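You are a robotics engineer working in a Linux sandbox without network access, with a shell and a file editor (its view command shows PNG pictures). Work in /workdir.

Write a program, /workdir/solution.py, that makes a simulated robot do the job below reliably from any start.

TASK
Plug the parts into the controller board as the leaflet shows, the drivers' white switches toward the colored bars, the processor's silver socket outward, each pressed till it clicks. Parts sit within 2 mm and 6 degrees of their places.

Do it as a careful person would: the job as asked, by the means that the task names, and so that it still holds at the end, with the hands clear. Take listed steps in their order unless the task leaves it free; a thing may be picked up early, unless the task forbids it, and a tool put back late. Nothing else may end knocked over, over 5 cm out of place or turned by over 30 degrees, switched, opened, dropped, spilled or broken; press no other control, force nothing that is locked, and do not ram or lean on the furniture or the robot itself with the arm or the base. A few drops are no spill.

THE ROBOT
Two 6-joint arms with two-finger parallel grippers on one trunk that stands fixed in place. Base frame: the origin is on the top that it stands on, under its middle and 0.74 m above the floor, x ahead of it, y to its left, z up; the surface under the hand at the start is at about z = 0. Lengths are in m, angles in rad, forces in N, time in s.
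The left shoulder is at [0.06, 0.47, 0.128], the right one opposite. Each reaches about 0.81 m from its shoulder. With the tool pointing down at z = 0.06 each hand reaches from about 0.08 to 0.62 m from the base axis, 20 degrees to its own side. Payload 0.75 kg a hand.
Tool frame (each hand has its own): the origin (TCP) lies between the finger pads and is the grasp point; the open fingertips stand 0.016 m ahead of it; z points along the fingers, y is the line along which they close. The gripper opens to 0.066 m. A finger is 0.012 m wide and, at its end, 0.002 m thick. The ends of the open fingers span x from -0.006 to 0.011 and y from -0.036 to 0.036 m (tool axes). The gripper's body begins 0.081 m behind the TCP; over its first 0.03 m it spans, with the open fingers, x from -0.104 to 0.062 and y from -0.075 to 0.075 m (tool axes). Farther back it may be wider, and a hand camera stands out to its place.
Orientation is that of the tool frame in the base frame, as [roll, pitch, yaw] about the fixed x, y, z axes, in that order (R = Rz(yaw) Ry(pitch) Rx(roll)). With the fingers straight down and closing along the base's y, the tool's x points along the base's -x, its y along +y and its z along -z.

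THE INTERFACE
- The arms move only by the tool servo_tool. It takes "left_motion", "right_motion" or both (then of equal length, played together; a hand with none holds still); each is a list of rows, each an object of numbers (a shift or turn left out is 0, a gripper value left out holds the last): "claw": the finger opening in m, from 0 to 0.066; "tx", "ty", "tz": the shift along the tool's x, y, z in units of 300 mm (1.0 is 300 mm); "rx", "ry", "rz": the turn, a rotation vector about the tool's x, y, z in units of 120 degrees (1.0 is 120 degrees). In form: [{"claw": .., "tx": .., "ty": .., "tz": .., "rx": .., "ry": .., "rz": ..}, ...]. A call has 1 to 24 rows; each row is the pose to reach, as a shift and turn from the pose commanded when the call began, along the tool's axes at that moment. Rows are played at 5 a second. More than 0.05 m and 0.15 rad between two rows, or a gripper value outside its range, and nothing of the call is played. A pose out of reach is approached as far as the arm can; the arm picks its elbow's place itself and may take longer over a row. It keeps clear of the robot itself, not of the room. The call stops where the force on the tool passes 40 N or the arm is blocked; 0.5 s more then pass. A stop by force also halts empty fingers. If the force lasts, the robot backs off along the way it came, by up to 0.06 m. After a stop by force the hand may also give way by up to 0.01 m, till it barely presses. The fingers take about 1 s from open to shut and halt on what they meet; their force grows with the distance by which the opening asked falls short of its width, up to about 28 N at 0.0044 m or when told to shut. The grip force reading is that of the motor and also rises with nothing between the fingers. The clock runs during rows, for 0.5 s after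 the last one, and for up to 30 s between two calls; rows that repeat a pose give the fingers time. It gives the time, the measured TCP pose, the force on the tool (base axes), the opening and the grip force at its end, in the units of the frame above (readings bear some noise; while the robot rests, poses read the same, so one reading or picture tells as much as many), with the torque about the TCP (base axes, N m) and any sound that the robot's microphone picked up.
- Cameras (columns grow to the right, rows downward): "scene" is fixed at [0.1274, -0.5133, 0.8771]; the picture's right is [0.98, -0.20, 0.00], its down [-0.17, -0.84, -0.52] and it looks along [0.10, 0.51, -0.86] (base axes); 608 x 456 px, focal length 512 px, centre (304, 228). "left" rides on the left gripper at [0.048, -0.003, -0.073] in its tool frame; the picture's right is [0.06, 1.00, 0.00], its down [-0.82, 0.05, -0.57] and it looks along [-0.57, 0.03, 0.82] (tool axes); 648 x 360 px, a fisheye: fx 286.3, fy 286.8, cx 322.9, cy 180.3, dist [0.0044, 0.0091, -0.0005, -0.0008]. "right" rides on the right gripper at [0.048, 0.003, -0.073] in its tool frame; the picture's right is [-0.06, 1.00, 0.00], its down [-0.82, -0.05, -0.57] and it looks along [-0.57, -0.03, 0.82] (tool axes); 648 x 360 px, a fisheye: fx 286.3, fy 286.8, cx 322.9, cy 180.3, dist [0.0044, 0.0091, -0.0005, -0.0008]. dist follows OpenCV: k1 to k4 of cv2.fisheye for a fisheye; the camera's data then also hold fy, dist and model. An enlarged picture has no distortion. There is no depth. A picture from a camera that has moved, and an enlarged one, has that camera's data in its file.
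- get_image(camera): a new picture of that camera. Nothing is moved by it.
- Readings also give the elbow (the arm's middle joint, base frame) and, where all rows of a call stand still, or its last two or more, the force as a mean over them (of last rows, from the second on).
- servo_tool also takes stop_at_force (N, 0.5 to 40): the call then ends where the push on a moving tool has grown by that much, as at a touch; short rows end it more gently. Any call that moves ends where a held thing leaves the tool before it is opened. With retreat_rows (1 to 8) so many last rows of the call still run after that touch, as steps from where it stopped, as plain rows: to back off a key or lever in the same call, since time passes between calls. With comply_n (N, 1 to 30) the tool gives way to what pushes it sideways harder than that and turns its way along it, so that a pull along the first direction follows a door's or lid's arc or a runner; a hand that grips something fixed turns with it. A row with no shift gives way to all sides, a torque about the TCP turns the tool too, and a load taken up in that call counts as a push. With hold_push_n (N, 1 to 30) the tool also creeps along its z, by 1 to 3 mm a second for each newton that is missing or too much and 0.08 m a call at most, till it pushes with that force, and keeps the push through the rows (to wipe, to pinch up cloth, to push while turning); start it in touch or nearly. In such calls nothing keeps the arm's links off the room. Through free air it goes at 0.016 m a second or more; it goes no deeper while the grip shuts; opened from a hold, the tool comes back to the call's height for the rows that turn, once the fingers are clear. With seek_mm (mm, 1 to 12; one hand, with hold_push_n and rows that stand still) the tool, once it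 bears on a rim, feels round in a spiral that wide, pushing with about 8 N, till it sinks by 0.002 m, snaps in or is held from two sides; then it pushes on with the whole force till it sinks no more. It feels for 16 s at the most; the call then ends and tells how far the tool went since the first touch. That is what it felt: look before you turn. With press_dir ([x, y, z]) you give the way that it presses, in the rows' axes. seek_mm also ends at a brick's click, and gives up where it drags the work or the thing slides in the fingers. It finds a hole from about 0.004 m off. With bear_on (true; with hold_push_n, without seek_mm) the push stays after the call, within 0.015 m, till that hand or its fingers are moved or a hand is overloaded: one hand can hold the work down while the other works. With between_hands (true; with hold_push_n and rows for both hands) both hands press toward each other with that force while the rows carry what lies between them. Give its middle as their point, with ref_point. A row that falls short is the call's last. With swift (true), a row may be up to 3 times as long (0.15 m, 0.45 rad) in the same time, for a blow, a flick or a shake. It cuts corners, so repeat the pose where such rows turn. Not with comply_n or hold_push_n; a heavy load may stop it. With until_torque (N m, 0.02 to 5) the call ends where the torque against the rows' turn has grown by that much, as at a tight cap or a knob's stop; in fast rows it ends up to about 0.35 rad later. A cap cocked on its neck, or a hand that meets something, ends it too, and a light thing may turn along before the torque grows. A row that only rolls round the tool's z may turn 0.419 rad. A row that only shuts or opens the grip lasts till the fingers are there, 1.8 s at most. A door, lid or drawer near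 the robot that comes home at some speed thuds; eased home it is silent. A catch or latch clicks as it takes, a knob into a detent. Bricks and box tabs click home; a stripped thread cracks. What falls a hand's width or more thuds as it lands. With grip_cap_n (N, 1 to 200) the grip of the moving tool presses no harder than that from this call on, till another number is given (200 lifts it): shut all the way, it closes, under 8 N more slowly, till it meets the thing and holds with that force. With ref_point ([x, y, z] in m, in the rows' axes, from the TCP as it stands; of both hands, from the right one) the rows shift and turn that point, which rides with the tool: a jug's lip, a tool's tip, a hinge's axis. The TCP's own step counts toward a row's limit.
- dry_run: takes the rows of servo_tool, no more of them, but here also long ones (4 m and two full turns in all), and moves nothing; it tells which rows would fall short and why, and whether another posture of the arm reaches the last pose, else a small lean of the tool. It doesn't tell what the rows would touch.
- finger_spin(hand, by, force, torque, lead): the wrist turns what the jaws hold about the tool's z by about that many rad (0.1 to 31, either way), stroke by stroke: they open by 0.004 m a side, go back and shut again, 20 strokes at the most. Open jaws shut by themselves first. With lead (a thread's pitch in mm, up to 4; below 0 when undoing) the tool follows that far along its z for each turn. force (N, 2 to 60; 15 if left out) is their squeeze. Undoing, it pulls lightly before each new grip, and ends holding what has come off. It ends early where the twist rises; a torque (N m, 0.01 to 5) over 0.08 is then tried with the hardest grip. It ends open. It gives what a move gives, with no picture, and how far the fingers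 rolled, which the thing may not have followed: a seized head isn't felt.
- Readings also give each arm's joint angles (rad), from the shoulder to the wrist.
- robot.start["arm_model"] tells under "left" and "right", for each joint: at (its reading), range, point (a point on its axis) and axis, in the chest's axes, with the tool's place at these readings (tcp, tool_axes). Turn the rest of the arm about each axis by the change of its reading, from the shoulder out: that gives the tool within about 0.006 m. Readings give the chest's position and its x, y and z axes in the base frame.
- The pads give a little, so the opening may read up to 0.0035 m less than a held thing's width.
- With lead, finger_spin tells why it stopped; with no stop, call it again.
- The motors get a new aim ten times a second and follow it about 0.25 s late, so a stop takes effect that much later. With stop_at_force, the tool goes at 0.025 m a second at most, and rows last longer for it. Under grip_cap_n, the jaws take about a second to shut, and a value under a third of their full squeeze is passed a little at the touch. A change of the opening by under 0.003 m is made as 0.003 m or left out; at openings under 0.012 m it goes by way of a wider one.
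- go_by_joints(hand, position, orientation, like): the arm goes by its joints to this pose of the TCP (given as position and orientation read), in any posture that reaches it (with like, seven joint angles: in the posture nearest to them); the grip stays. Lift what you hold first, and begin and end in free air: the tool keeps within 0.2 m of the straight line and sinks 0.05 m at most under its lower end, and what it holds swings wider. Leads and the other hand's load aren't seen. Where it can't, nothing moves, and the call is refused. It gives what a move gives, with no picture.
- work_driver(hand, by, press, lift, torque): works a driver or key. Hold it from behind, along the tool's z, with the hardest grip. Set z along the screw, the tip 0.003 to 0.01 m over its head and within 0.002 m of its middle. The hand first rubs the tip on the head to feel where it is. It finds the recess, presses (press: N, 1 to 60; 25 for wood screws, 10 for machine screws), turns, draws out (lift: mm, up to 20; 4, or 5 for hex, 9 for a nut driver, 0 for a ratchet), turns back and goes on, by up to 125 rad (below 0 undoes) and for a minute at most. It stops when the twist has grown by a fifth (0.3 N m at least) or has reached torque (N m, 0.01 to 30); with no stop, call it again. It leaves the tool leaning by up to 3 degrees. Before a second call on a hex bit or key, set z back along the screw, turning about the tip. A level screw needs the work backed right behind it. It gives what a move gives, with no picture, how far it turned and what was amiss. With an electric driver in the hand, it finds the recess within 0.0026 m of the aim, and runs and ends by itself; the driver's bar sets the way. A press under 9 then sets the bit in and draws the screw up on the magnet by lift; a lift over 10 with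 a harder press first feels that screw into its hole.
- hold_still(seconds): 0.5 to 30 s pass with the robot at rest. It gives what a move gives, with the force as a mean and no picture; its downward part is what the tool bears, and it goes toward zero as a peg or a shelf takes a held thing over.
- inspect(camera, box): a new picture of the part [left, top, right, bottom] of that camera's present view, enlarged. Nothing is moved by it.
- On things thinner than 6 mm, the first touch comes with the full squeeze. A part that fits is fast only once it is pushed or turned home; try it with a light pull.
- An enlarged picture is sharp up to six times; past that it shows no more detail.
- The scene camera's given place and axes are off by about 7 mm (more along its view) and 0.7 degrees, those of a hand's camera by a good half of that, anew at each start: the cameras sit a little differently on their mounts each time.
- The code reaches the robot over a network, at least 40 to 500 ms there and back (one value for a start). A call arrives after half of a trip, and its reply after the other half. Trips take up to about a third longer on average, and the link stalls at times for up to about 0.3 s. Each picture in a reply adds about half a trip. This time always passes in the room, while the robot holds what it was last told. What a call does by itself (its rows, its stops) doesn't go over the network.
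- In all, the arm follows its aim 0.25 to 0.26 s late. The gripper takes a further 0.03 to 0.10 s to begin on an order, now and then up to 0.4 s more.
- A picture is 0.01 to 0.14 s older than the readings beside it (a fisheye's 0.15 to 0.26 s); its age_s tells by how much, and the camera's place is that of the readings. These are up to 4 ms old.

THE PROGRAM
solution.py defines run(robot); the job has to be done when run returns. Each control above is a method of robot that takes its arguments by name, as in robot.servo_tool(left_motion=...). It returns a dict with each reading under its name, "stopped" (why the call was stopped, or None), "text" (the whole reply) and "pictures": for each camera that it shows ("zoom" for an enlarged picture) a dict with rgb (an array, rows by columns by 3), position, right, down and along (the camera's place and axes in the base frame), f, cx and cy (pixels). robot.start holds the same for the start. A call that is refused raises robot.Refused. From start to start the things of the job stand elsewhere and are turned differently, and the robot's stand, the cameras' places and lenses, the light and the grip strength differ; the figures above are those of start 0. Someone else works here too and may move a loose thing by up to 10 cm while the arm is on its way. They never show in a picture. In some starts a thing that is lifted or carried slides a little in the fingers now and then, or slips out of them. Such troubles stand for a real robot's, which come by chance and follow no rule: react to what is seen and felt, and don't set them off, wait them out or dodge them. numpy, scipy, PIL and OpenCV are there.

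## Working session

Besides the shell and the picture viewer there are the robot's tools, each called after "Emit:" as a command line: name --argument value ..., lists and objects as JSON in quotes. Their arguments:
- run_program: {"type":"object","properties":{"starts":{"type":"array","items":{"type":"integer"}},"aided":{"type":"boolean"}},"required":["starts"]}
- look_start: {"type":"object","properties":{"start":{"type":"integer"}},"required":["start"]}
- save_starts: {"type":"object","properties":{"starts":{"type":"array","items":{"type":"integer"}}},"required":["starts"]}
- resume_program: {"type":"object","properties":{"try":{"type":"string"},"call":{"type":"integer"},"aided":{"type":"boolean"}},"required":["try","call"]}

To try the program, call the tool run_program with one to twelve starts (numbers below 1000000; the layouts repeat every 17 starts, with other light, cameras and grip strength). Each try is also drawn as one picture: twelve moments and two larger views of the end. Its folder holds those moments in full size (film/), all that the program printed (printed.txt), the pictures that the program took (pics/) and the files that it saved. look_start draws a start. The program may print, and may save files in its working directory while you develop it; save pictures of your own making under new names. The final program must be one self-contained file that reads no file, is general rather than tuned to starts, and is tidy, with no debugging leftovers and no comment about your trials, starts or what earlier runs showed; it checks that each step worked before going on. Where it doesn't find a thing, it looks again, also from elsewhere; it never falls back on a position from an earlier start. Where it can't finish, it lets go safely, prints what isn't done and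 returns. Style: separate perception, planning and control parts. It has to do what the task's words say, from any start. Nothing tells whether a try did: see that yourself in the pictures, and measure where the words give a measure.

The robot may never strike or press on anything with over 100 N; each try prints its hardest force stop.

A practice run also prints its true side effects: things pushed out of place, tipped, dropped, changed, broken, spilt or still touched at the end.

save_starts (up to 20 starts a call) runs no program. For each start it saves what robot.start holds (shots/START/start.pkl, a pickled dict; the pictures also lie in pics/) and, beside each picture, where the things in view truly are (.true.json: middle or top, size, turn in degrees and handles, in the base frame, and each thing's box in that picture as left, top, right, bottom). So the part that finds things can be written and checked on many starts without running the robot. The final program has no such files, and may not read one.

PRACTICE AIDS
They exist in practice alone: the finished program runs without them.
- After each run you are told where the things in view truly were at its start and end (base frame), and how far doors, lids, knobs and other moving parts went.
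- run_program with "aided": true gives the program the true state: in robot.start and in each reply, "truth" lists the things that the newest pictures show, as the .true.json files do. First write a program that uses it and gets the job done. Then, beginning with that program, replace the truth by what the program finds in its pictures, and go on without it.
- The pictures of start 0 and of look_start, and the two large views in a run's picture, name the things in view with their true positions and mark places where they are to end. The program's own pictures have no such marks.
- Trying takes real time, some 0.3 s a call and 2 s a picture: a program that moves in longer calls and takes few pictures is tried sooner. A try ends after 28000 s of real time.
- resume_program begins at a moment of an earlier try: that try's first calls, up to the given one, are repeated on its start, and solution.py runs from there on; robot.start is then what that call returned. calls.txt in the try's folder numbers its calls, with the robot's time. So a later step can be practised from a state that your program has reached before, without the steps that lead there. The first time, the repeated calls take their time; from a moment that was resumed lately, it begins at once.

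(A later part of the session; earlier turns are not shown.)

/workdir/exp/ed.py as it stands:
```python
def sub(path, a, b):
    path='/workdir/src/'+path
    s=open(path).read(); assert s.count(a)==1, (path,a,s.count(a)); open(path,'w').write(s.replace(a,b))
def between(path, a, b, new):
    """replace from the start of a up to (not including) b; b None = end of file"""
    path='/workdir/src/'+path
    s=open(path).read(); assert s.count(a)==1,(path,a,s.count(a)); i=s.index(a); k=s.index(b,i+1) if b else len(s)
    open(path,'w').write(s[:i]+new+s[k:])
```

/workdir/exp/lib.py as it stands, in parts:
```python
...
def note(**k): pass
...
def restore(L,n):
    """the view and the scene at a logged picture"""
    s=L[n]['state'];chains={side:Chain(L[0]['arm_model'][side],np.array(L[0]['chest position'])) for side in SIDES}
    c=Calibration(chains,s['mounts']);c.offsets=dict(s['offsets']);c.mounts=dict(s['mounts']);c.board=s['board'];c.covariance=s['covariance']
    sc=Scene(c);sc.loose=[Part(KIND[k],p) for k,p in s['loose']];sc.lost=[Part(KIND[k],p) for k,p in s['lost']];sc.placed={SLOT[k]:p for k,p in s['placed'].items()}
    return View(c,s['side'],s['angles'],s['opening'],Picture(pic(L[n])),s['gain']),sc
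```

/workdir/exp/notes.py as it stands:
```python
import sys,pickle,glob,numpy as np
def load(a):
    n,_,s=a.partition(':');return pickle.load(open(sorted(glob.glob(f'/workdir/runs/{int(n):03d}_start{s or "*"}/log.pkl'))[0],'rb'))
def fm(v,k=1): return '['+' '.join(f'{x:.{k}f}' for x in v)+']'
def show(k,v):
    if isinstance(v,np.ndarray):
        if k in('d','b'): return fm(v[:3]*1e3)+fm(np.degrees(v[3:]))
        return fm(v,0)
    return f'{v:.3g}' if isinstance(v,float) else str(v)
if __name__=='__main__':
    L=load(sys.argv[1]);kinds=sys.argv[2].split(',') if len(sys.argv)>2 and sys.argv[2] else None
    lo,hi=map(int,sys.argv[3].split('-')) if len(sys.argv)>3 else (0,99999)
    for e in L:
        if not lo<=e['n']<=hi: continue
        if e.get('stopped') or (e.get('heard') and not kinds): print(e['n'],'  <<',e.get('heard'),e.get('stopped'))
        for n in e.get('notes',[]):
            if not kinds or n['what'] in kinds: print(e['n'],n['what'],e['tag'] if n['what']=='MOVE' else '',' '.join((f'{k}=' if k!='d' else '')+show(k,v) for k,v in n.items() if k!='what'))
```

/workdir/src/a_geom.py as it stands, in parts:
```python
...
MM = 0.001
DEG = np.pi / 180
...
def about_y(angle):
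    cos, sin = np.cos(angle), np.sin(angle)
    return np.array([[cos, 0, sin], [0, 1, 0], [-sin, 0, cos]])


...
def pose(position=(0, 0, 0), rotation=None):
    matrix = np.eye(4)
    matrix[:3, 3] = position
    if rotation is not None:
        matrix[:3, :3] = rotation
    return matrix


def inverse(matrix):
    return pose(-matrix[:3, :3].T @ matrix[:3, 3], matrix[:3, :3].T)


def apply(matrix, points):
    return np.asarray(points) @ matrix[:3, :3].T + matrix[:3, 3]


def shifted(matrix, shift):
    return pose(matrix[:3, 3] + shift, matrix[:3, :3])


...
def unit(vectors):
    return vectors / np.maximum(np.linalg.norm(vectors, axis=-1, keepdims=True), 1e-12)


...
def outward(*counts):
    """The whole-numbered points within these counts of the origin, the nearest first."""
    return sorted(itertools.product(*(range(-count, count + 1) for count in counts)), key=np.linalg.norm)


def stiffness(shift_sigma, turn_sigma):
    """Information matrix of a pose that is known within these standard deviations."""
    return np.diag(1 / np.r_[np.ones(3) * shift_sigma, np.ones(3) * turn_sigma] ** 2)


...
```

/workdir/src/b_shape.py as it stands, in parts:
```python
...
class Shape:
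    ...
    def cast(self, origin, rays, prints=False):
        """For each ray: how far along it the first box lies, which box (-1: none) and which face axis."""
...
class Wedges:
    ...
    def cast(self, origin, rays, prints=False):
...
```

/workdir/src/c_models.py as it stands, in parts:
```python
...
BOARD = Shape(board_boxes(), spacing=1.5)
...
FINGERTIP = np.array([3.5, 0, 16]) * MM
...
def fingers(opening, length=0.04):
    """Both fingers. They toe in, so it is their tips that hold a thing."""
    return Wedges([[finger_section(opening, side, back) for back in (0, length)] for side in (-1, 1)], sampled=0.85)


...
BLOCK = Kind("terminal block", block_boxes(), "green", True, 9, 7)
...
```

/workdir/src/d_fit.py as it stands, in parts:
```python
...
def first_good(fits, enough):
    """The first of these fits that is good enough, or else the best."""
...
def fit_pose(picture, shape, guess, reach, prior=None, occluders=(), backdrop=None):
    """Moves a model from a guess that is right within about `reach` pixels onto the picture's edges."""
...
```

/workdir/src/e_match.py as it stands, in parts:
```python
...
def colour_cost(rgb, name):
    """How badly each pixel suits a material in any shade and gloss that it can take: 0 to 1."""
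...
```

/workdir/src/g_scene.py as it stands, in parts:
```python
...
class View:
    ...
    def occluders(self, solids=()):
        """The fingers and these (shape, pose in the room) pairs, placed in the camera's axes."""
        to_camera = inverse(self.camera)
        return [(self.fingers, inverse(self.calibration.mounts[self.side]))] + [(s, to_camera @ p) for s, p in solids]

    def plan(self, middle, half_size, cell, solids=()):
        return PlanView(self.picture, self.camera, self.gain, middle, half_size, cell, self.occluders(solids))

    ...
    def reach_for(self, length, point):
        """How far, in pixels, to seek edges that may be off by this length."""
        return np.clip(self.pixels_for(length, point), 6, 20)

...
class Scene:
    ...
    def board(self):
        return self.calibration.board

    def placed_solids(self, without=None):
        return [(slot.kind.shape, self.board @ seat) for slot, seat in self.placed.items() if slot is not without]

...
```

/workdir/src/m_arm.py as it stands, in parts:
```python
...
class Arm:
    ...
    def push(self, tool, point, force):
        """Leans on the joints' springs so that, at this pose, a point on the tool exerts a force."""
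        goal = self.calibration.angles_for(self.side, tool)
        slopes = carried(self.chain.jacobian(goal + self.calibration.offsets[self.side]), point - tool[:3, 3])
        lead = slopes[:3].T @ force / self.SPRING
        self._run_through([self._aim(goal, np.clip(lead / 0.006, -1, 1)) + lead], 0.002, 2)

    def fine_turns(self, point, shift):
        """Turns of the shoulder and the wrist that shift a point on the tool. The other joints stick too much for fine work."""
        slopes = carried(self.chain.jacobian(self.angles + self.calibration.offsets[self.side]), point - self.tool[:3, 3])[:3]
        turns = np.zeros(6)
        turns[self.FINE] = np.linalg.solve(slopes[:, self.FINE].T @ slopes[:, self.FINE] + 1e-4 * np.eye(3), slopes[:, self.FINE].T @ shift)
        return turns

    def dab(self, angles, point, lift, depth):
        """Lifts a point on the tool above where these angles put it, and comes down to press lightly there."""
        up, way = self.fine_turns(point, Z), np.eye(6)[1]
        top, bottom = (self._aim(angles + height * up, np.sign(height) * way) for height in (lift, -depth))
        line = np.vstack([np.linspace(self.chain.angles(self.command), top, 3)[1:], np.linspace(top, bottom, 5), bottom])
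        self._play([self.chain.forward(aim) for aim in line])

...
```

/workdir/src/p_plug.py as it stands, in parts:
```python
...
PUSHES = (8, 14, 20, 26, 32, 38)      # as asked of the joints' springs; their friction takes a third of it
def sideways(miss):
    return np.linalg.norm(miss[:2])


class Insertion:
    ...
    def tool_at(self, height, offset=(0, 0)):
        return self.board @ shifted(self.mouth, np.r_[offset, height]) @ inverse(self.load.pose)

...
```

```bash
cd /workdir/exp; python - <<'EOF'
from ed import *
between('n_eyes.py','        guesses = (pose(FINGERTIP','        note(what="held"','''        reach = view.reach_for(1.5 * MM, placed[:3, 3])

        def fit_from(x, z, tilt):
            guess = pose(FINGERTIP + np.array([x, 0, z]) * 3 * MM, about_y(tilt * 12 * DEG)) @ shifted(load.pose, -FINGERTIP)
            depth_sigma = 1.5 if x or z or tilt else 0.4
            return fit_pose(view.picture, shape, to_camera @ guess, reach, stiffness(np.array([3, 3, depth_sigma]) * MM, 0.1), view.occluders())

        fit = first_good(itertools.starmap(fit_from, outward(3, 2, 2)), max(0.65, load.support - 0.05))
''')
between('p_plug.py','    def _land','\n\ndef press_with','''    def _trust_touch(self, height):
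        """The pins touched the mouth at this supposed height. A picture is least sure along its line of sight, so the error lies there."""
        arm = self.arm
        sight = unit(self.load.pose[:3, 3] - arm.calibration.mounts[arm.side][:3, 3])
        self.load.pose = shifted(self.load.pose, sight * height / max(0.6, -arm.tool[2, :3] @ sight))
        note(what="touch", h=height * 1e3)  # DEV

    def _land(self, offset):
        """Dabs the pins on the socket, correcting the aim each time, until they come down at the right spot."""
        arm, axes = self.arm, self.board[:3, :3]
        spot = apply(self.board @ self.mouth, np.zeros(3)) + axes @ np.r_[offset, 0]
        landing = arm.angles + arm.fine_turns(spot, spot - (arm.tool @ self.load.pose)[:3, 3])
        for count in range(7):
            arm.dab(landing, spot, lift=5 * MM, depth=4 * MM)
            miss = self.miss[:3] - np.r_[offset, 0]
            note(what="dab", d=self.miss, f=arm.force)  # DEV
            if miss[2] > 1.8 * MM and count < 2:
                self._trust_touch(miss[2])
                landing = landing + arm.fine_turns(spot, miss[2] * Z)
                miss = self.miss[:3] - np.r_[offset, 0]
            elif sideways(miss) < (0.55 + 0.05 * count) * MM or miss[2] < -3 * MM and sideways(miss) < 1.2 * MM and self.load.kind is BLOCK:
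                return True
            landing = landing - max(0.4, 1 / (count + 1.4)) * arm.fine_turns(spot, axes @ (miss * (1, 1, 0)))
        return False

    def _push(self):
        """Pushes harder and harder. It ends at the click, or where the part sticks, strays or slides in the fingers."""
        start = miss = self.miss
        stroke = self.load.kind.stroke
        for force in PUSHES:
            tool = self.tool_at(miss[2] - 0.5 * MM, miss[:2])
            self.arm.push(tool, apply(tool, FINGERTIP), -force * Z)
            progress, miss = miss[2] - self.miss[2], self.miss
            note(what="push", n=force, d=miss, f=self.arm.force, click=self.clicked)  # DEV
            sticks = force > PUSHES[0] and progress < 0.4 * MM and miss[2] > 1.5 * MM - stroke
            strays = sideways(miss - start) > 1.8 * MM
            slides = miss[2] < -(stroke + 2.5 * MM if self.load.grip.central else stroke / 2)
            if sticks and not self.clicked and start[2] - miss[2] < 1.3 * MM and self.load.kind is not BLOCK:
                self._trust_touch(miss[2] + 0.5 * MM)
            if self.clicked or sticks or strays or slides or self.arm.force[2] > 30:
                return
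''')
EOF
rm -f ../tmp/a.png; cat > gc.py <<'EOF'
from lib import *
from notes import load
def known_cost(plan,backdrop):
    rays=plan.grid.reshape(-1,3)-plan.eye;near=np.full(len(rays),np.inf);names=np.full(len(rays),'table',object)
    for shape,placed in backdrop:
        reach,which,_=shape.cast(apply(inverse(placed),plan.eye),rays@placed[:3,:3],prints=True)
        hit=reach<near;near[hit]=reach[hit];names[hit]=np.array([b[2] for b in shape.boxes],object)[which[hit]]
    names=names.reshape(plan.valid.shape);cost=plan.table_cost.copy()
    for name in set(names.ravel())-{'table'}:
        region=cv2.dilate(np.uint8(names==name),np.ones((3,3),np.uint8))>0
        cost[region]=np.minimum(cost[region],colour_cost(plan.rgb[region],name))
    return cost
ims=[]
for run,n in (('20:103',512),('20:101',30),('20:102',36),('20:104',38)):
    L=load(run)
    while 'state' not in L[n]: n+=1
    v,sc=restore(L,n);plan=v.plan(sc.board[:3,3]+0.018*Z,0.17,0.0012)
    cost=known_cost(plan,[(BOARD,sc.board)]+sc.placed_solids())
    ims+=[np.uint8(np.clip(plan.rgb,0,255))[::-1],np.dstack([np.uint8(255*cost*plan.valid)]*3)[::-1]]
show(ims,4,1.15)
EOF
python gc.py
```

```text
(no output)
```

View /workdir/tmp/a.png

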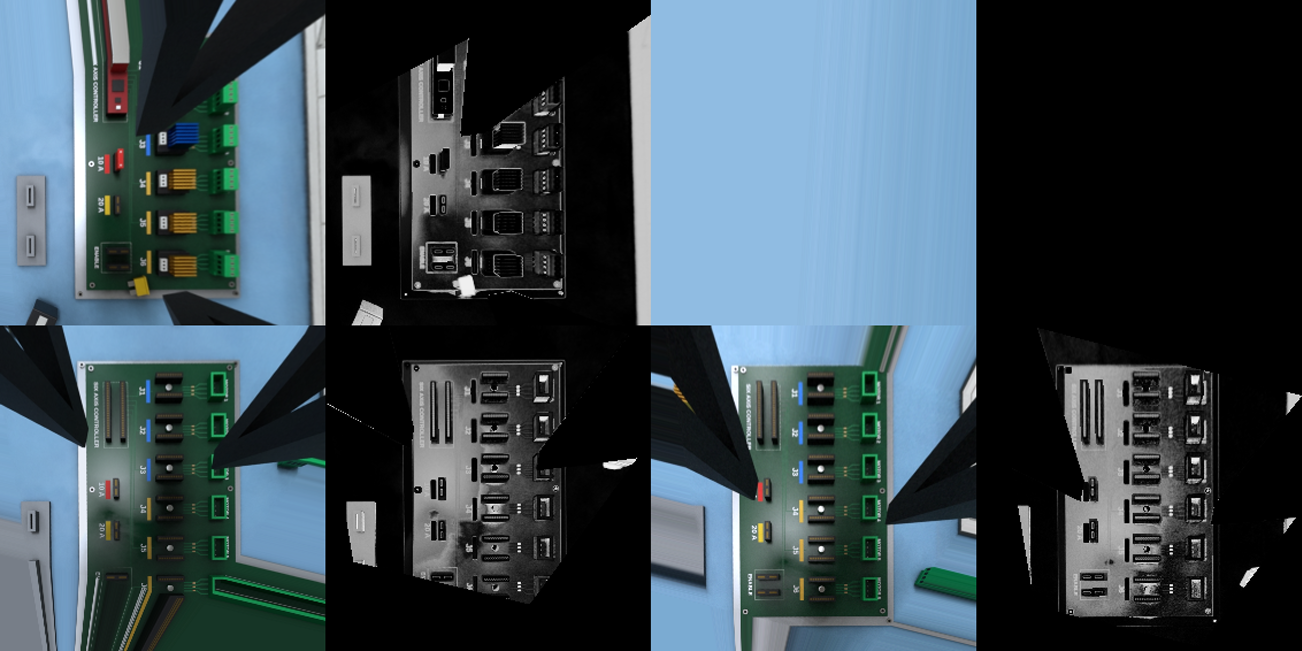

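```bash
cd /workdir; ls; wc -l src/*; cat mk.sh; cat exp/main.py
```

```text
__pycache__
exp
mk.sh
mont.py
old
pics
runs
shots
solution.py
src
start0
tmp
   100 src/a_geom.py
   126 src/b_shape.py
   153 src/c_models.py
   169 src/d_fit.py
    77 src/e_match.py
   118 src/f_calib.py
   246 src/g_scene.py
    48 src/h_chain.py
   148 src/i_room.py
   218 src/j_plan.py
   169 src/m_arm.py
   130 src/n_eyes.py
    50 src/o_hands.py
   122 src/p_plug.py
   224 src/q_job.py
  2098 total
#!/bin/bash
# mk.sh exp/eN.py : experiment build ; mk.sh : final build (lines marked DEV are left out)
cd /workdir
if [ -z "$1" ]; then cat src/*.py | grep -v '# DEV$' > solution.py; else cat src/*.py exp/rec.py "$@" > solution.py; fi
python -m py_compile solution.py && wc -l solution.py
def run(robot):
    try: Job(robot).do()
    finally: save_log()
```

```bash
cd /workdir; cat src/q_job.py
```

```text
# ======================================================================================
# Control: the job
# ======================================================================================

class Job:
    SURVEY = [(0.22, 0.22, 0.24, 0, 20), (0.18, 0.18, 0.24, 90, 20), (0.26, 0.3, 0.24, 90, -10), (0.42, 0.42, 0.24, 0, 0),
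              (0.42, 0.26, 0.24, 0, -10), (0.34, 0.06, 0.24, 0, 0)]

    def __init__(self, robot):
        self.link = Link(robot)
        self.eyes = Eyes(self.link)
        self.scene, self.calibration = self.eyes.scene, self.eyes.calibration
        self.planner = Planner(self.scene)
        self.hands = Hands(self.link, self.planner)
        self.shunned = []     # the holds with which a move has failed

    # ---- finding the board and the parts ----

    def begin(self):
        between_hands = np.mean([arm.tool[:3, 3] for arm in self.hands.arms.values()], axis=0)
        for side in SIDES:
            self.eyes.find_board(self.eyes.view_of(side, self.eyes.lenses[side]), between_hands)
        for side, arm in self.hands.arms.items():
            arm.anchor()
            self.hands.go_straight(arm, hand_pose(side, *Hands.PARKED), stride=0.04)
        views = [view for side in SIDES for view in self.tour(side)]
        for view in views:
            self.scene.take_in(view)

    def tour(self, side):
        """Takes a parked hand's camera over its half of the table and close over the board. Gives the views of the table."""
        def look_from(*place):
            self.hands.go_straight(self.hands.arms[side], hand_pose(side, *place), stride=0.04)
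            view = self.eyes.wide(side)
            seen = self.scene.board is not None and self.eyes.see_board(view)
            if not seen and not self.calibration.board_sightings(side):
                self.eyes.find_board(view, view.aim_point(0) if self.scene.board is None else self.scene.board[:3, 3])
            return view

        views = [look_from(*place) for place in self.SURVEY]
        if self.scene.board is not None:
            x, y = np.clip(self.scene.board[:2, 3] * (1, SIDES[side]), (0.3, 0.04), (0.36, 0.1))
            for number, place in enumerate([(0.13, -80, 0), (0.13, 75, -15), (0.18, 0, 0), (0.2, 40, 0), (0.2, -40, 0)]):
                if number < 2 or self.calibration.board_sightings(side) < 5:
                    look_from(x, y, *place)
        self.hands.go_straight(self.hands.arms[side], hand_pose(side, *Hands.PARKED), stride=0.04)
        return views

    def look_at(self, spot, distance, choice=0):
        viewpoints = self.planner.viewpoints(spot, distance)
        viewpoints.sort(key=lambda viewpoint: viewpoint[0] != self.hands.working)
        if viewpoints:
            side, tool = viewpoints[choice % len(viewpoints)]
            self.hands.go_over(self.hands.take(side), tool, claw=0.066)
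            self.eyes.survey(side, any_way_up=True)

    def search(self, slots):
        """Looks for the parts for these slots: where things were last seen, and then all over. Tells whether one is found."""
        def found():
            return any(part.kind is slot.kind for part in self.scene.loose for slot in slots)

        for part in [part for part in self.scene.lost if any(part.kind is slot.kind for slot in slots)][::-1][:3]:
            for choice, distance in enumerate((0.2, 0.26, 0.26)):
                note(what="SEARCH", at=part.middle * 1e3)  # DEV
                self.look_at(part.middle * (1, 1, 0), distance, choice)
                if found():
                    self.scene.lost.remove(part)
                    return True
        self.hands.park()
        for side in SIDES:
            note(what="SEARCH", side=side)  # DEV
            for view in self.tour(side):
                self.scene.take_in(view, any_way_up=True)
            if found():
                return True
        return False

    # ---- moving one part ----

    def pick(self, arm, move):
        """Takes up a part. Gives the load, or None if the part no longer lies as was planned for."""
        part, grip, planned = move.part, move.grip, move.part.pose
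        hover = max(0.045, apply(planned @ grip.tool, FINGERTIP)[2] + 0.03)
        self.hands.go_over(arm, self.planner.raised(arm.side, planned @ grip.tool, hover), claw=grip.opening)
        view = self.eyes.survey(arm.side)
        distance, angle = gap(planned, part.pose)
        if part not in self.scene.loose or distance > 0.012 or angle > 10 * DEG:
            return None
        if not HeightMap(self.scene, part).admits(shifted(part.pose @ grip.tool, MM * Z), grip.opening - 2 * MM):
            return None
        fit = fit_resting(view, part.kind, part.pose, self.scene.solids(without=part))
        lying = shifted(part.pose, (view.camera @ fit.pose)[:3, 3] - part.pose[:3, 3])
        goal = lying @ grip.tool
        note(what="pick", kind=part.kind.name, sup=fit.support, d=step_between(planned, view.camera @ fit.pose))  # DEV
        self.hands.go_straight(arm, self.planner.raised(arm.side, shifted(goal, 0.022 * Z), 0))
        for height in (12 * MM, 4 * MM):
            arm.step(shifted(goal, height * Z))
        if not arm.settle(goal):
            raise Mishap(f"the fingers did not get down around the {part.kind.name}")
        note(what="atgrip", d=step_between(goal, arm.tool), bias=arm.bias * 1e3)  # DEV
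        if not arm.grasp(grip.width):
            raise Mishap(f"the {part.kind.name} was not gripped")
        self.scene.loose.remove(part)
        held = inverse(arm.tool) @ lying
        return Load(part.kind, grip, shifted(held, -apply(held, apply(grip.tool, FINGERTIP))[1] * Y))

    def set_down(self, arm, load, goal):
        self.hands.go_over(arm, shifted(goal, 0.016 * Z) @ inverse(load.pose), load)
        with contextlib.suppress(Unseen):
            self.eyes.see_load(arm.side, load)
        for height in (8 * MM, 3 * MM):
            arm.step(shifted(goal, height * Z) @ inverse(load.pose))
        arm.step(shifted(goal, -1.5 * MM * Z) @ inverse(load.pose), in_touch=True)
        arm.relax()
        note(what="setdown", d=step_between(goal, arm.tool @ load.pose))  # DEV
        self.scene.loose.append(Part(load.kind, levelled(arm.tool @ load.pose, goal)))
        arm.open(load.grip.opening)

    def plug(self, arm, load, slot, goal):
        seat = nearest_seat(slot, inverse(self.scene.board) @ goal)
        insertion = Insertion(arm, self.eyes, load, seat)
        self.hands.go_over(arm, insertion.tool_at(14 * MM), load)
        insertion.look()
        for offset in Insertion.OFFSETS:
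            if not self.planner.can_plug(arm.side, load, self.scene.board @ seat):
                raise Mishap(f"the {load.kind.name} has slid too far in the fingers")
            if insertion.attempt(offset):
                break
        else:
            raise Mishap(f"the {load.kind.name} does not go into {slot.name}")
        self.scene.placed[slot] = seat if insertion.clicked else insertion.placed
        if insertion.clicked:
            self.scene.clicked.add(slot)
        arm.open(load.grip.opening)
        self.hands.rise(arm, 0.022)
        self.check(arm, slot)

    def check(self, arm, slot):
        """Looks at a part that was left in its socket. If it does not stand there, it counts as loose again."""
        seen = self.eyes.see_in_socket(arm.side, slot)
        miss = None if seen is None else step_between(nearest_seat(slot, seen), seen)
        if slot in self.scene.clicked and (seen is None or np.linalg.norm(miss[:3]) < 3.5 * MM):
            return
        self.scene.clicked.discard(slot)
        if seen is not None and sideways(miss) < 2.5 * MM and np.linalg.norm(miss[3:]) < 15 * DEG:
            self.scene.placed[slot] = seen
            return
        left = self.scene.placed.pop(slot)
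        (self.scene.lost if seen is None else self.scene.loose).append(Part(slot.kind, self.scene.board @ (left if seen is None else seen)))

    def press(self, slot):
        """Presses home a part that stands in its socket."""
        choice = self.planner.pressing_pose(slot, self.hands.working)
        if choice is None:
            raise Mishap(f"no hand can press on the {slot.kind.name} in {slot.name}")
        side, tool, opening = choice
        arm = self.hands.take(side)
        self.hands.go_over(arm, shifted(tool, 0.02 * Z), claw=opening)
        if press_with_fingertips(arm, tool):
            self.scene.clicked.add(slot)
            self.scene.placed[slot] = nearest_seat(slot, self.scene.placed[slot])
        self.hands.rise(arm, 0.025)
        arm.open(0.05)
        self.check(arm, slot)

    def carry_out(self, move):
        arm, load = self.hands.take(move.side), None
        try:
            load = self.pick(arm, move)
            if load and move.slot:
                self.plug(arm, load, move.slot, move.goal)
            elif load:
                self.set_down(arm, load, move.goal)
        except Mishap as mishap:
            print(f"Trying again: {mishap}.")
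            note(what="MISHAP", text=str(mishap))  # DEV
            if not isinstance(mishap, Dropped):
                self.shunned.append((move.part.kind, move.side, move.grip))
            self.free(arm, load)

    def free(self, arm, load):
        """After a mishap: sets down what the hand still holds, and draws the hand up."""
        try:
            arm.anchor()
            if load and arm.held_width:
                move = self.planner.way_to_table(arm.side, load, arm.tool @ load.pose)
                if move:
                    self.set_down(arm, load, move.goal)
        except Mishap:
            arm.anchor()
        if load and not any(np.linalg.norm(part.middle - apply(arm.tool, FINGERTIP)) < 0.02 for part in self.scene.loose):
            self.scene.lost.append(Part(load.kind, arm.tool @ load.pose))
        arm.open(load.grip.opening if load else min(arm.width + 0.011, 0.066))
        self.hands.rise(arm, 0.025)

    # ---- the leaflet's steps ----

    def fill(self, slots):
        for _ in range(4 * len(slots) + 10):
            standing = [slot for slot in slots if slot in self.scene.placed and slot not in self.scene.clicked]
            empty = [slot for slot in slots if slot not in self.scene.placed]
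            if standing:
                self.press(standing[0])
            elif not empty:
                return
            else:
                move = self.planner.next_move(empty, self.shunned)
                if move:
                    TAG[0] = move.slot.name if move.slot else "table"  # DEV
                    note(what="MOVE", kind=move.part.kind.name, side=move.side, at=move.part.middle * 1e3, w=move.grip.width * 1e3, tilt=tilt_of(move.goal @ move.grip.tool, -1) / DEG)  # DEV
                    self.carry_out(move)
                elif not self.search(empty):
                    return

    def do(self):
        self.begin()
        note(what="survey", n=len(self.scene.loose))  # DEV
        for slots in LEAFLET_STEPS:
            self.fill(slots)
        self.hands.park()
        undone = [f"{slot.kind.name} in {slot.name}" for slots in LEAFLET_STEPS for slot in slots if slot not in self.scene.clicked]
        print("Not done: " + ", ".join(undone) if undone else "All parts are plugged in and have clicked.")
```

```bash
cd /workdir; cat src/g_scene.py
```

```text
# ======================================================================================
# Perception: the board and the parts
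# ======================================================================================

TABLE_COLOUR = np.array(COLOURS["table"], float)
CIRCUIT_BOARD = Shape([box("pcb", 0, 0, (PCB_TOP - 1.6, PCB_TOP + 2), 273, 163)], spacing=20)
BOARD_OUTLINE = Shape([box("plate", 0, 0, (0, PLATE_TOP), 300, 190)] + CIRCUIT_BOARD.boxes, spacing=20)


@dataclass(eq=False)
class Part:
    kind: Kind
    pose: np.ndarray
    support: float = 1.0      # how well its last picture bore it out

    @property
    def middle(self):
        return apply(self.pose, self.kind.shape.middle)

    @property
    def solid(self):
        return self.kind.shape, self.pose


class View:
    """A hand camera's picture, with what it takes to place it in the room."""

    def __init__(self, calibration, side, angles, opening, picture, gain):
        self.calibration, self.side, self.angles, self.picture, self.gain = calibration, side, angles, picture, gain
        self.fingers = fingers(opening, 0.075)

    @property
    def camera(self):
        return self.calibration.camera(self.side, self.angles)

    def occluders(self, solids=()):
        """The fingers and these (shape, pose in the room) pairs, placed in the camera's axes."""
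        to_camera = inverse(self.camera)
        return [(self.fingers, inverse(self.calibration.mounts[self.side]))] + [(s, to_camera @ p) for s, p in solids]

    def plan(self, middle, half_size, cell, solids=()):
        return PlanView(self.picture, self.camera, self.gain, middle, half_size, cell, self.occluders(solids))

    def aim_point(self, level):
        """Where the middle of the picture meets a level plane."""
        camera = self.camera
        ray = camera[:3, :3] @ unit(self.picture.rays([self.picture.width / 2, self.picture.height / 2]))
        return camera[:3, 3] + ray * (level - camera[2, 3]) / min(ray[2], -0.5)

    def pixels_for(self, length, point):
        return length * self.picture.focal[0] / np.linalg.norm(point - self.camera[:3, 3])

    def reach_for(self, length, point):
        """How far, in pixels, to seek edges that may be off by this length."""
        return np.clip(self.pixels_for(length, point), 6, 20)

    def shows_clearly(self, part, solids=()):
        corners = apply(inverse(self.camera) @ part.pose, part.kind.shape.corners)
        inside = self.picture.shows(self.picture.project(corners), 6) & (corners[:, 2] > 0.02)
        return inside.all() and hidden_by(self.occluders(solids), corners).mean() < 0.15


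def search_board(view, around, slide, yaws, solids=()):
    """Looks for the board within `slide` of a point."""
    plan = view.plan(around * (1, 1, 0) + PCB_TOP * MM * Z, slide + 0.19, 0.004, solids)
    matches = sorted((plan.match(PLAIN_BOARD, pose(around * (1, 1, 0), about_z(yaw)), slide) for yaw in yaws),
                     key=lambda match: -match[0])
    fit = best_of(*(fit_board(view, guess, 0.016, solids) for _, guess in matches[:4]))
    for reach in (0.012, 0.006):
        fit = best_of(fit, fit_board(view, view.camera @ fit.pose, reach, solids))
    return fit


def fit_board(view, guess, reach, solids=()):
    spread = view.calibration.spread(view.side, view.angles, guess[:3, 3], on_board=True)
    pixels = np.clip(view.pixels_for(reach, view.aim_point(PCB_TOP * MM)), 6, 24)
    return fit_pose(view.picture, BOARD, inverse(view.camera) @ guess, pixels, np.linalg.inv(4 * spread),
                    view.occluders(solids))


def fit_resting(view, kind, guess, solids=()):
    """Fits a part that lies on the table within a few millimetres of a guess."""
    axes = turned_twice(view.camera[:3, :3].T)
    prior = axes @ stiffness([0.01, 0.01, 0.002], [0.015, 0.015, 0.3]) @ axes.T
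    return fit_pose(view.picture, kind.shape, inverse(view.camera) @ guess, view.reach_for(3 * MM, guess[:3, 3]),
                    prior, view.occluders(solids), TABLE_COLOUR)


def spots(plan, marked):
    """The middles of the marked patches that are of a part's size and lie beside bare table."""
    square = np.ones((3, 3), np.uint8)
    patches = cv2.morphologyEx(cv2.morphologyEx(np.uint8(marked), cv2.MORPH_CLOSE, square), cv2.MORPH_OPEN, square)
    _, labels, stats, _ = cv2.connectedComponentsWithStats(patches)
    areas = stats[:, cv2.CC_STAT_AREA] * (plan.cell / MM) ** 2
    for label in np.flatnonzero((areas > 50) & (areas < 4500)):
        patch = np.uint8(labels == label)
        ring = (cv2.dilate(patch, square, iterations=int(0.014 / plan.cell)) > patch) & plan.valid
        if label and np.sum(plan.table_cost[ring] < 0.5) > 0.25 * ring.sum():
            yield plan.grid[patch > 0].mean(axis=0)


def traced(view, part, solids):
    """A grid over the part's place in the picture: its colours, the model's box there (-1: none), and if in sight."""
    shape, placed = part.kind.shape, inverse(view.camera) @ part.pose
    corners = view.picture.project(apply(placed, shape.corners))
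    rim = view.pixels_for(0.004, part.middle)
    pixels = np.stack(np.meshgrid(*np.linspace(corners.min(axis=0) - rim, corners.max(axis=0) + rim, 40).T), axis=-1)
    rays = view.picture.rays(pixels).reshape(-1, 3)
    reach, which, _ = shape.cast(inverse(placed)[:3, 3], rays @ placed[:3, :3], prints=True)
    hidden = hidden_by(view.occluders(solids), rays * np.minimum(reach, 1)[:, None]).reshape(40, 40)
    return view.picture.sample(pixels) * view.gain, which.reshape(40, 40), view.picture.shows(pixels) & ~hidden


def has_its_colour(view, part, solids):
    """Whether the picture has the part's telling colour where the part should show it, and not around it."""
    rgb, which, visible = traced(view, part, solids)
    telling = np.array([b[2] == part.kind.colour for b in part.kind.shape.boxes] + [False])[which] & visible
    around = (cv2.dilate(np.uint8(which >= 0), np.ones((5, 5), np.uint8)) == 0) & visible
    own = colour_cost(rgb, part.kind.colour)
    if part.kind is not RELAY and np.sum((colour_cost(rgb, "table") - own)[around] > 0.45) > 0.15 * around.sum():
        return False
    return telling.sum() < 10 or all(own[telling].mean() <= colour_cost(rgb[telling], name).mean() + 0.05
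                                     for name in ("table", "green", "blue", "gold", "red"))


def is_gone(view, part, solids):
    """Whether the picture shows bare table over much of the part's place."""
    rgb, which, visible = traced(view, part, solids)
    inside = (which >= 0) & visible
    return np.sum(colour_cost(rgb[inside], "table") < 0.4) > 0.5 * np.sum(which >= 0)


def confirm(view, kind, guess, rest, solids):
    """The part as it lies on the table near a guess, if the picture bears it out; else None."""
    fit = fit_resting(view, kind, guess, solids)
    part = Part(kind, levelled(view.camera @ fit.pose, rest), fit.support)
    return part if fit.support > 0.5 and has_its_colour(view, part, solids) else None


def identify(view, spot, solids, any_way_up=False):
    """The part that best explains the picture at a spot, or None."""
    plan = view.plan(spot, 0.08, 0.0016, solids)
    matches = []
    for kind in KINDS:
        if np.sum(plan.merit(kind.colour) > 0.3) * plan.cell ** 2 < 30 * MM ** 2:
            continue
        for rest in kind.rests if any_way_up else [kind.usual_rest]:
            half_turn = kind.symmetric and abs(rest[2, 2]) > 0.99
            for yaw in np.arange(0, 180 if half_turn else 360, 15) * DEG:
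                placed = pose(rotation=about_z(yaw)) @ rest
                placed = shifted(placed, (spot - apply(placed, kind.shape.middle)) * (1, 1, 0))
                area, placed = plan.match(kind.shape, placed, 0.02)
                if area > 40 * MM ** 2 and covers(view, (kind.shape, placed), spot):
                    matches.append((area, Part(kind, placed), rest))
    matches.sort(key=lambda match: -match[0])
    tried, parts = [], []
    for area, guess, rest in matches:
        if area < 0.55 * matches[0][0] or len(tried) == (12 if any_way_up else 6):
            break
        if not any(guess.kind is other.kind and gap(guess.pose, other.pose)[1] < 20 * DEG for other in tried):
            tried.append(guess)
            parts.append(confirm(view, guess.kind, guess.pose, rest, solids))
    best = max(filter(None, parts), key=lambda part: part.support, default=None)
    return best if best and best.support > 0.55 and view.shows_clearly(best, solids) else None


def covers(view, solid, spot):
    """Whether a thing's outline in the picture holds a point."""
    shape, placed = solid
    eye = apply(inverse(placed), view.camera[:3, 3])
    ray = apply(inverse(placed), spot) - eye
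    ends = (np.array([shape.corners.min(axis=0) - MM, shape.corners.max(axis=0) + MM]) - eye) / ray
    return ends.min(axis=0).max() < ends.max(axis=0).min()


def find_parts(view, solids, any_way_up=False):
    """The loose parts that a picture shows clearly around these known things."""
    plan = view.plan(view.aim_point(0.008), min(0.3, 1.3 * view.camera[2, 3]), 0.002, solids)
    marks = [(plan.table_cost > 0.55) & plan.valid] + [plan.merit(kind.colour) > 0.35 for kind in KINDS]
    found, tried = [], []
    for spot in (spot for marked in marks for spot in spots(plan, marked)):
        known = list(solids) + [part.solid for part in found]
        if all(np.linalg.norm(spot - other) > 0.008 for other in tried) and not any(covers(view, s, spot) for s in known):
            tried.append(spot)
            found += filter(None, [identify(view, spot, known, any_way_up)])
    return found


class Ground:
    """What the pictures have shown of the table top: where it is bare, and where something else is."""

    MIDDLE, HALF_SIZE, CELL = np.array([0.36, 0, 0]), 0.722, 0.004

    def __init__(self):
        self.bare = self.seen = False

    def add(self, view, solids):
        plan = view.plan(self.MIDDLE, self.HALF_SIZE, self.CELL, solids)
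        steep = np.linalg.norm((plan.grid - plan.eye)[..., :2], axis=-1) < 1.6 * plan.eye[2]
        self.grid = plan.grid
        self.bare = self.bare | (plan.valid & steep & (plan.table_cost < 0.4))
        self.seen = self.seen | (plan.valid & steep)


class Scene:
    """What is known of the board, the parts on it and the parts around it."""

    def __init__(self, calibration):
        self.calibration, self.ground = calibration, Ground()
        self.loose = []
        self.lost = []        # the parts that have vanished, as they were last seen
        self.placed = {}      # the slots that hold a part, with the pose of each on the board
        self.clicked = set()

    @property
    def board(self):
        return self.calibration.board

    def placed_solids(self, without=None):
        return [(slot.kind.shape, self.board @ seat) for slot, seat in self.placed.items() if slot is not without]

    def solids(self, without=None):
        return ([(CIRCUIT_BOARD, self.board)] + self.placed_solids()
                + [part.solid for part in self.loose if part is not without])

    def take_in(self, view, any_way_up=False):
        """Brings the loose parts and the ground up to date with a picture."""
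        doubtful = []
        for part in list(self.loose):
            others = self.solids(without=part)
            clear = view.shows_clearly(part, others)
            again = confirm(view, part.kind, part.pose, part.pose, others) if clear else None
            if again:
                part.pose, part.support = again.pose, again.support
            elif is_gone(view, part, others):
                self.loose.remove(part)
                self.lost.append(part)
            elif clear:
                doubtful.append(part)
        self.loose = [part for part in self.loose if part not in doubtful]
        found = find_parts(view, self.solids(), any_way_up)
        self.loose += found + [Part(part.kind, part.pose, 0.0) for part in doubtful
                               if all(np.linalg.norm(part.middle - new.middle) > 0.015 for new in found)]
        self.ground.add(view, self.solids() + [(BOARD_OUTLINE, self.board)])
```

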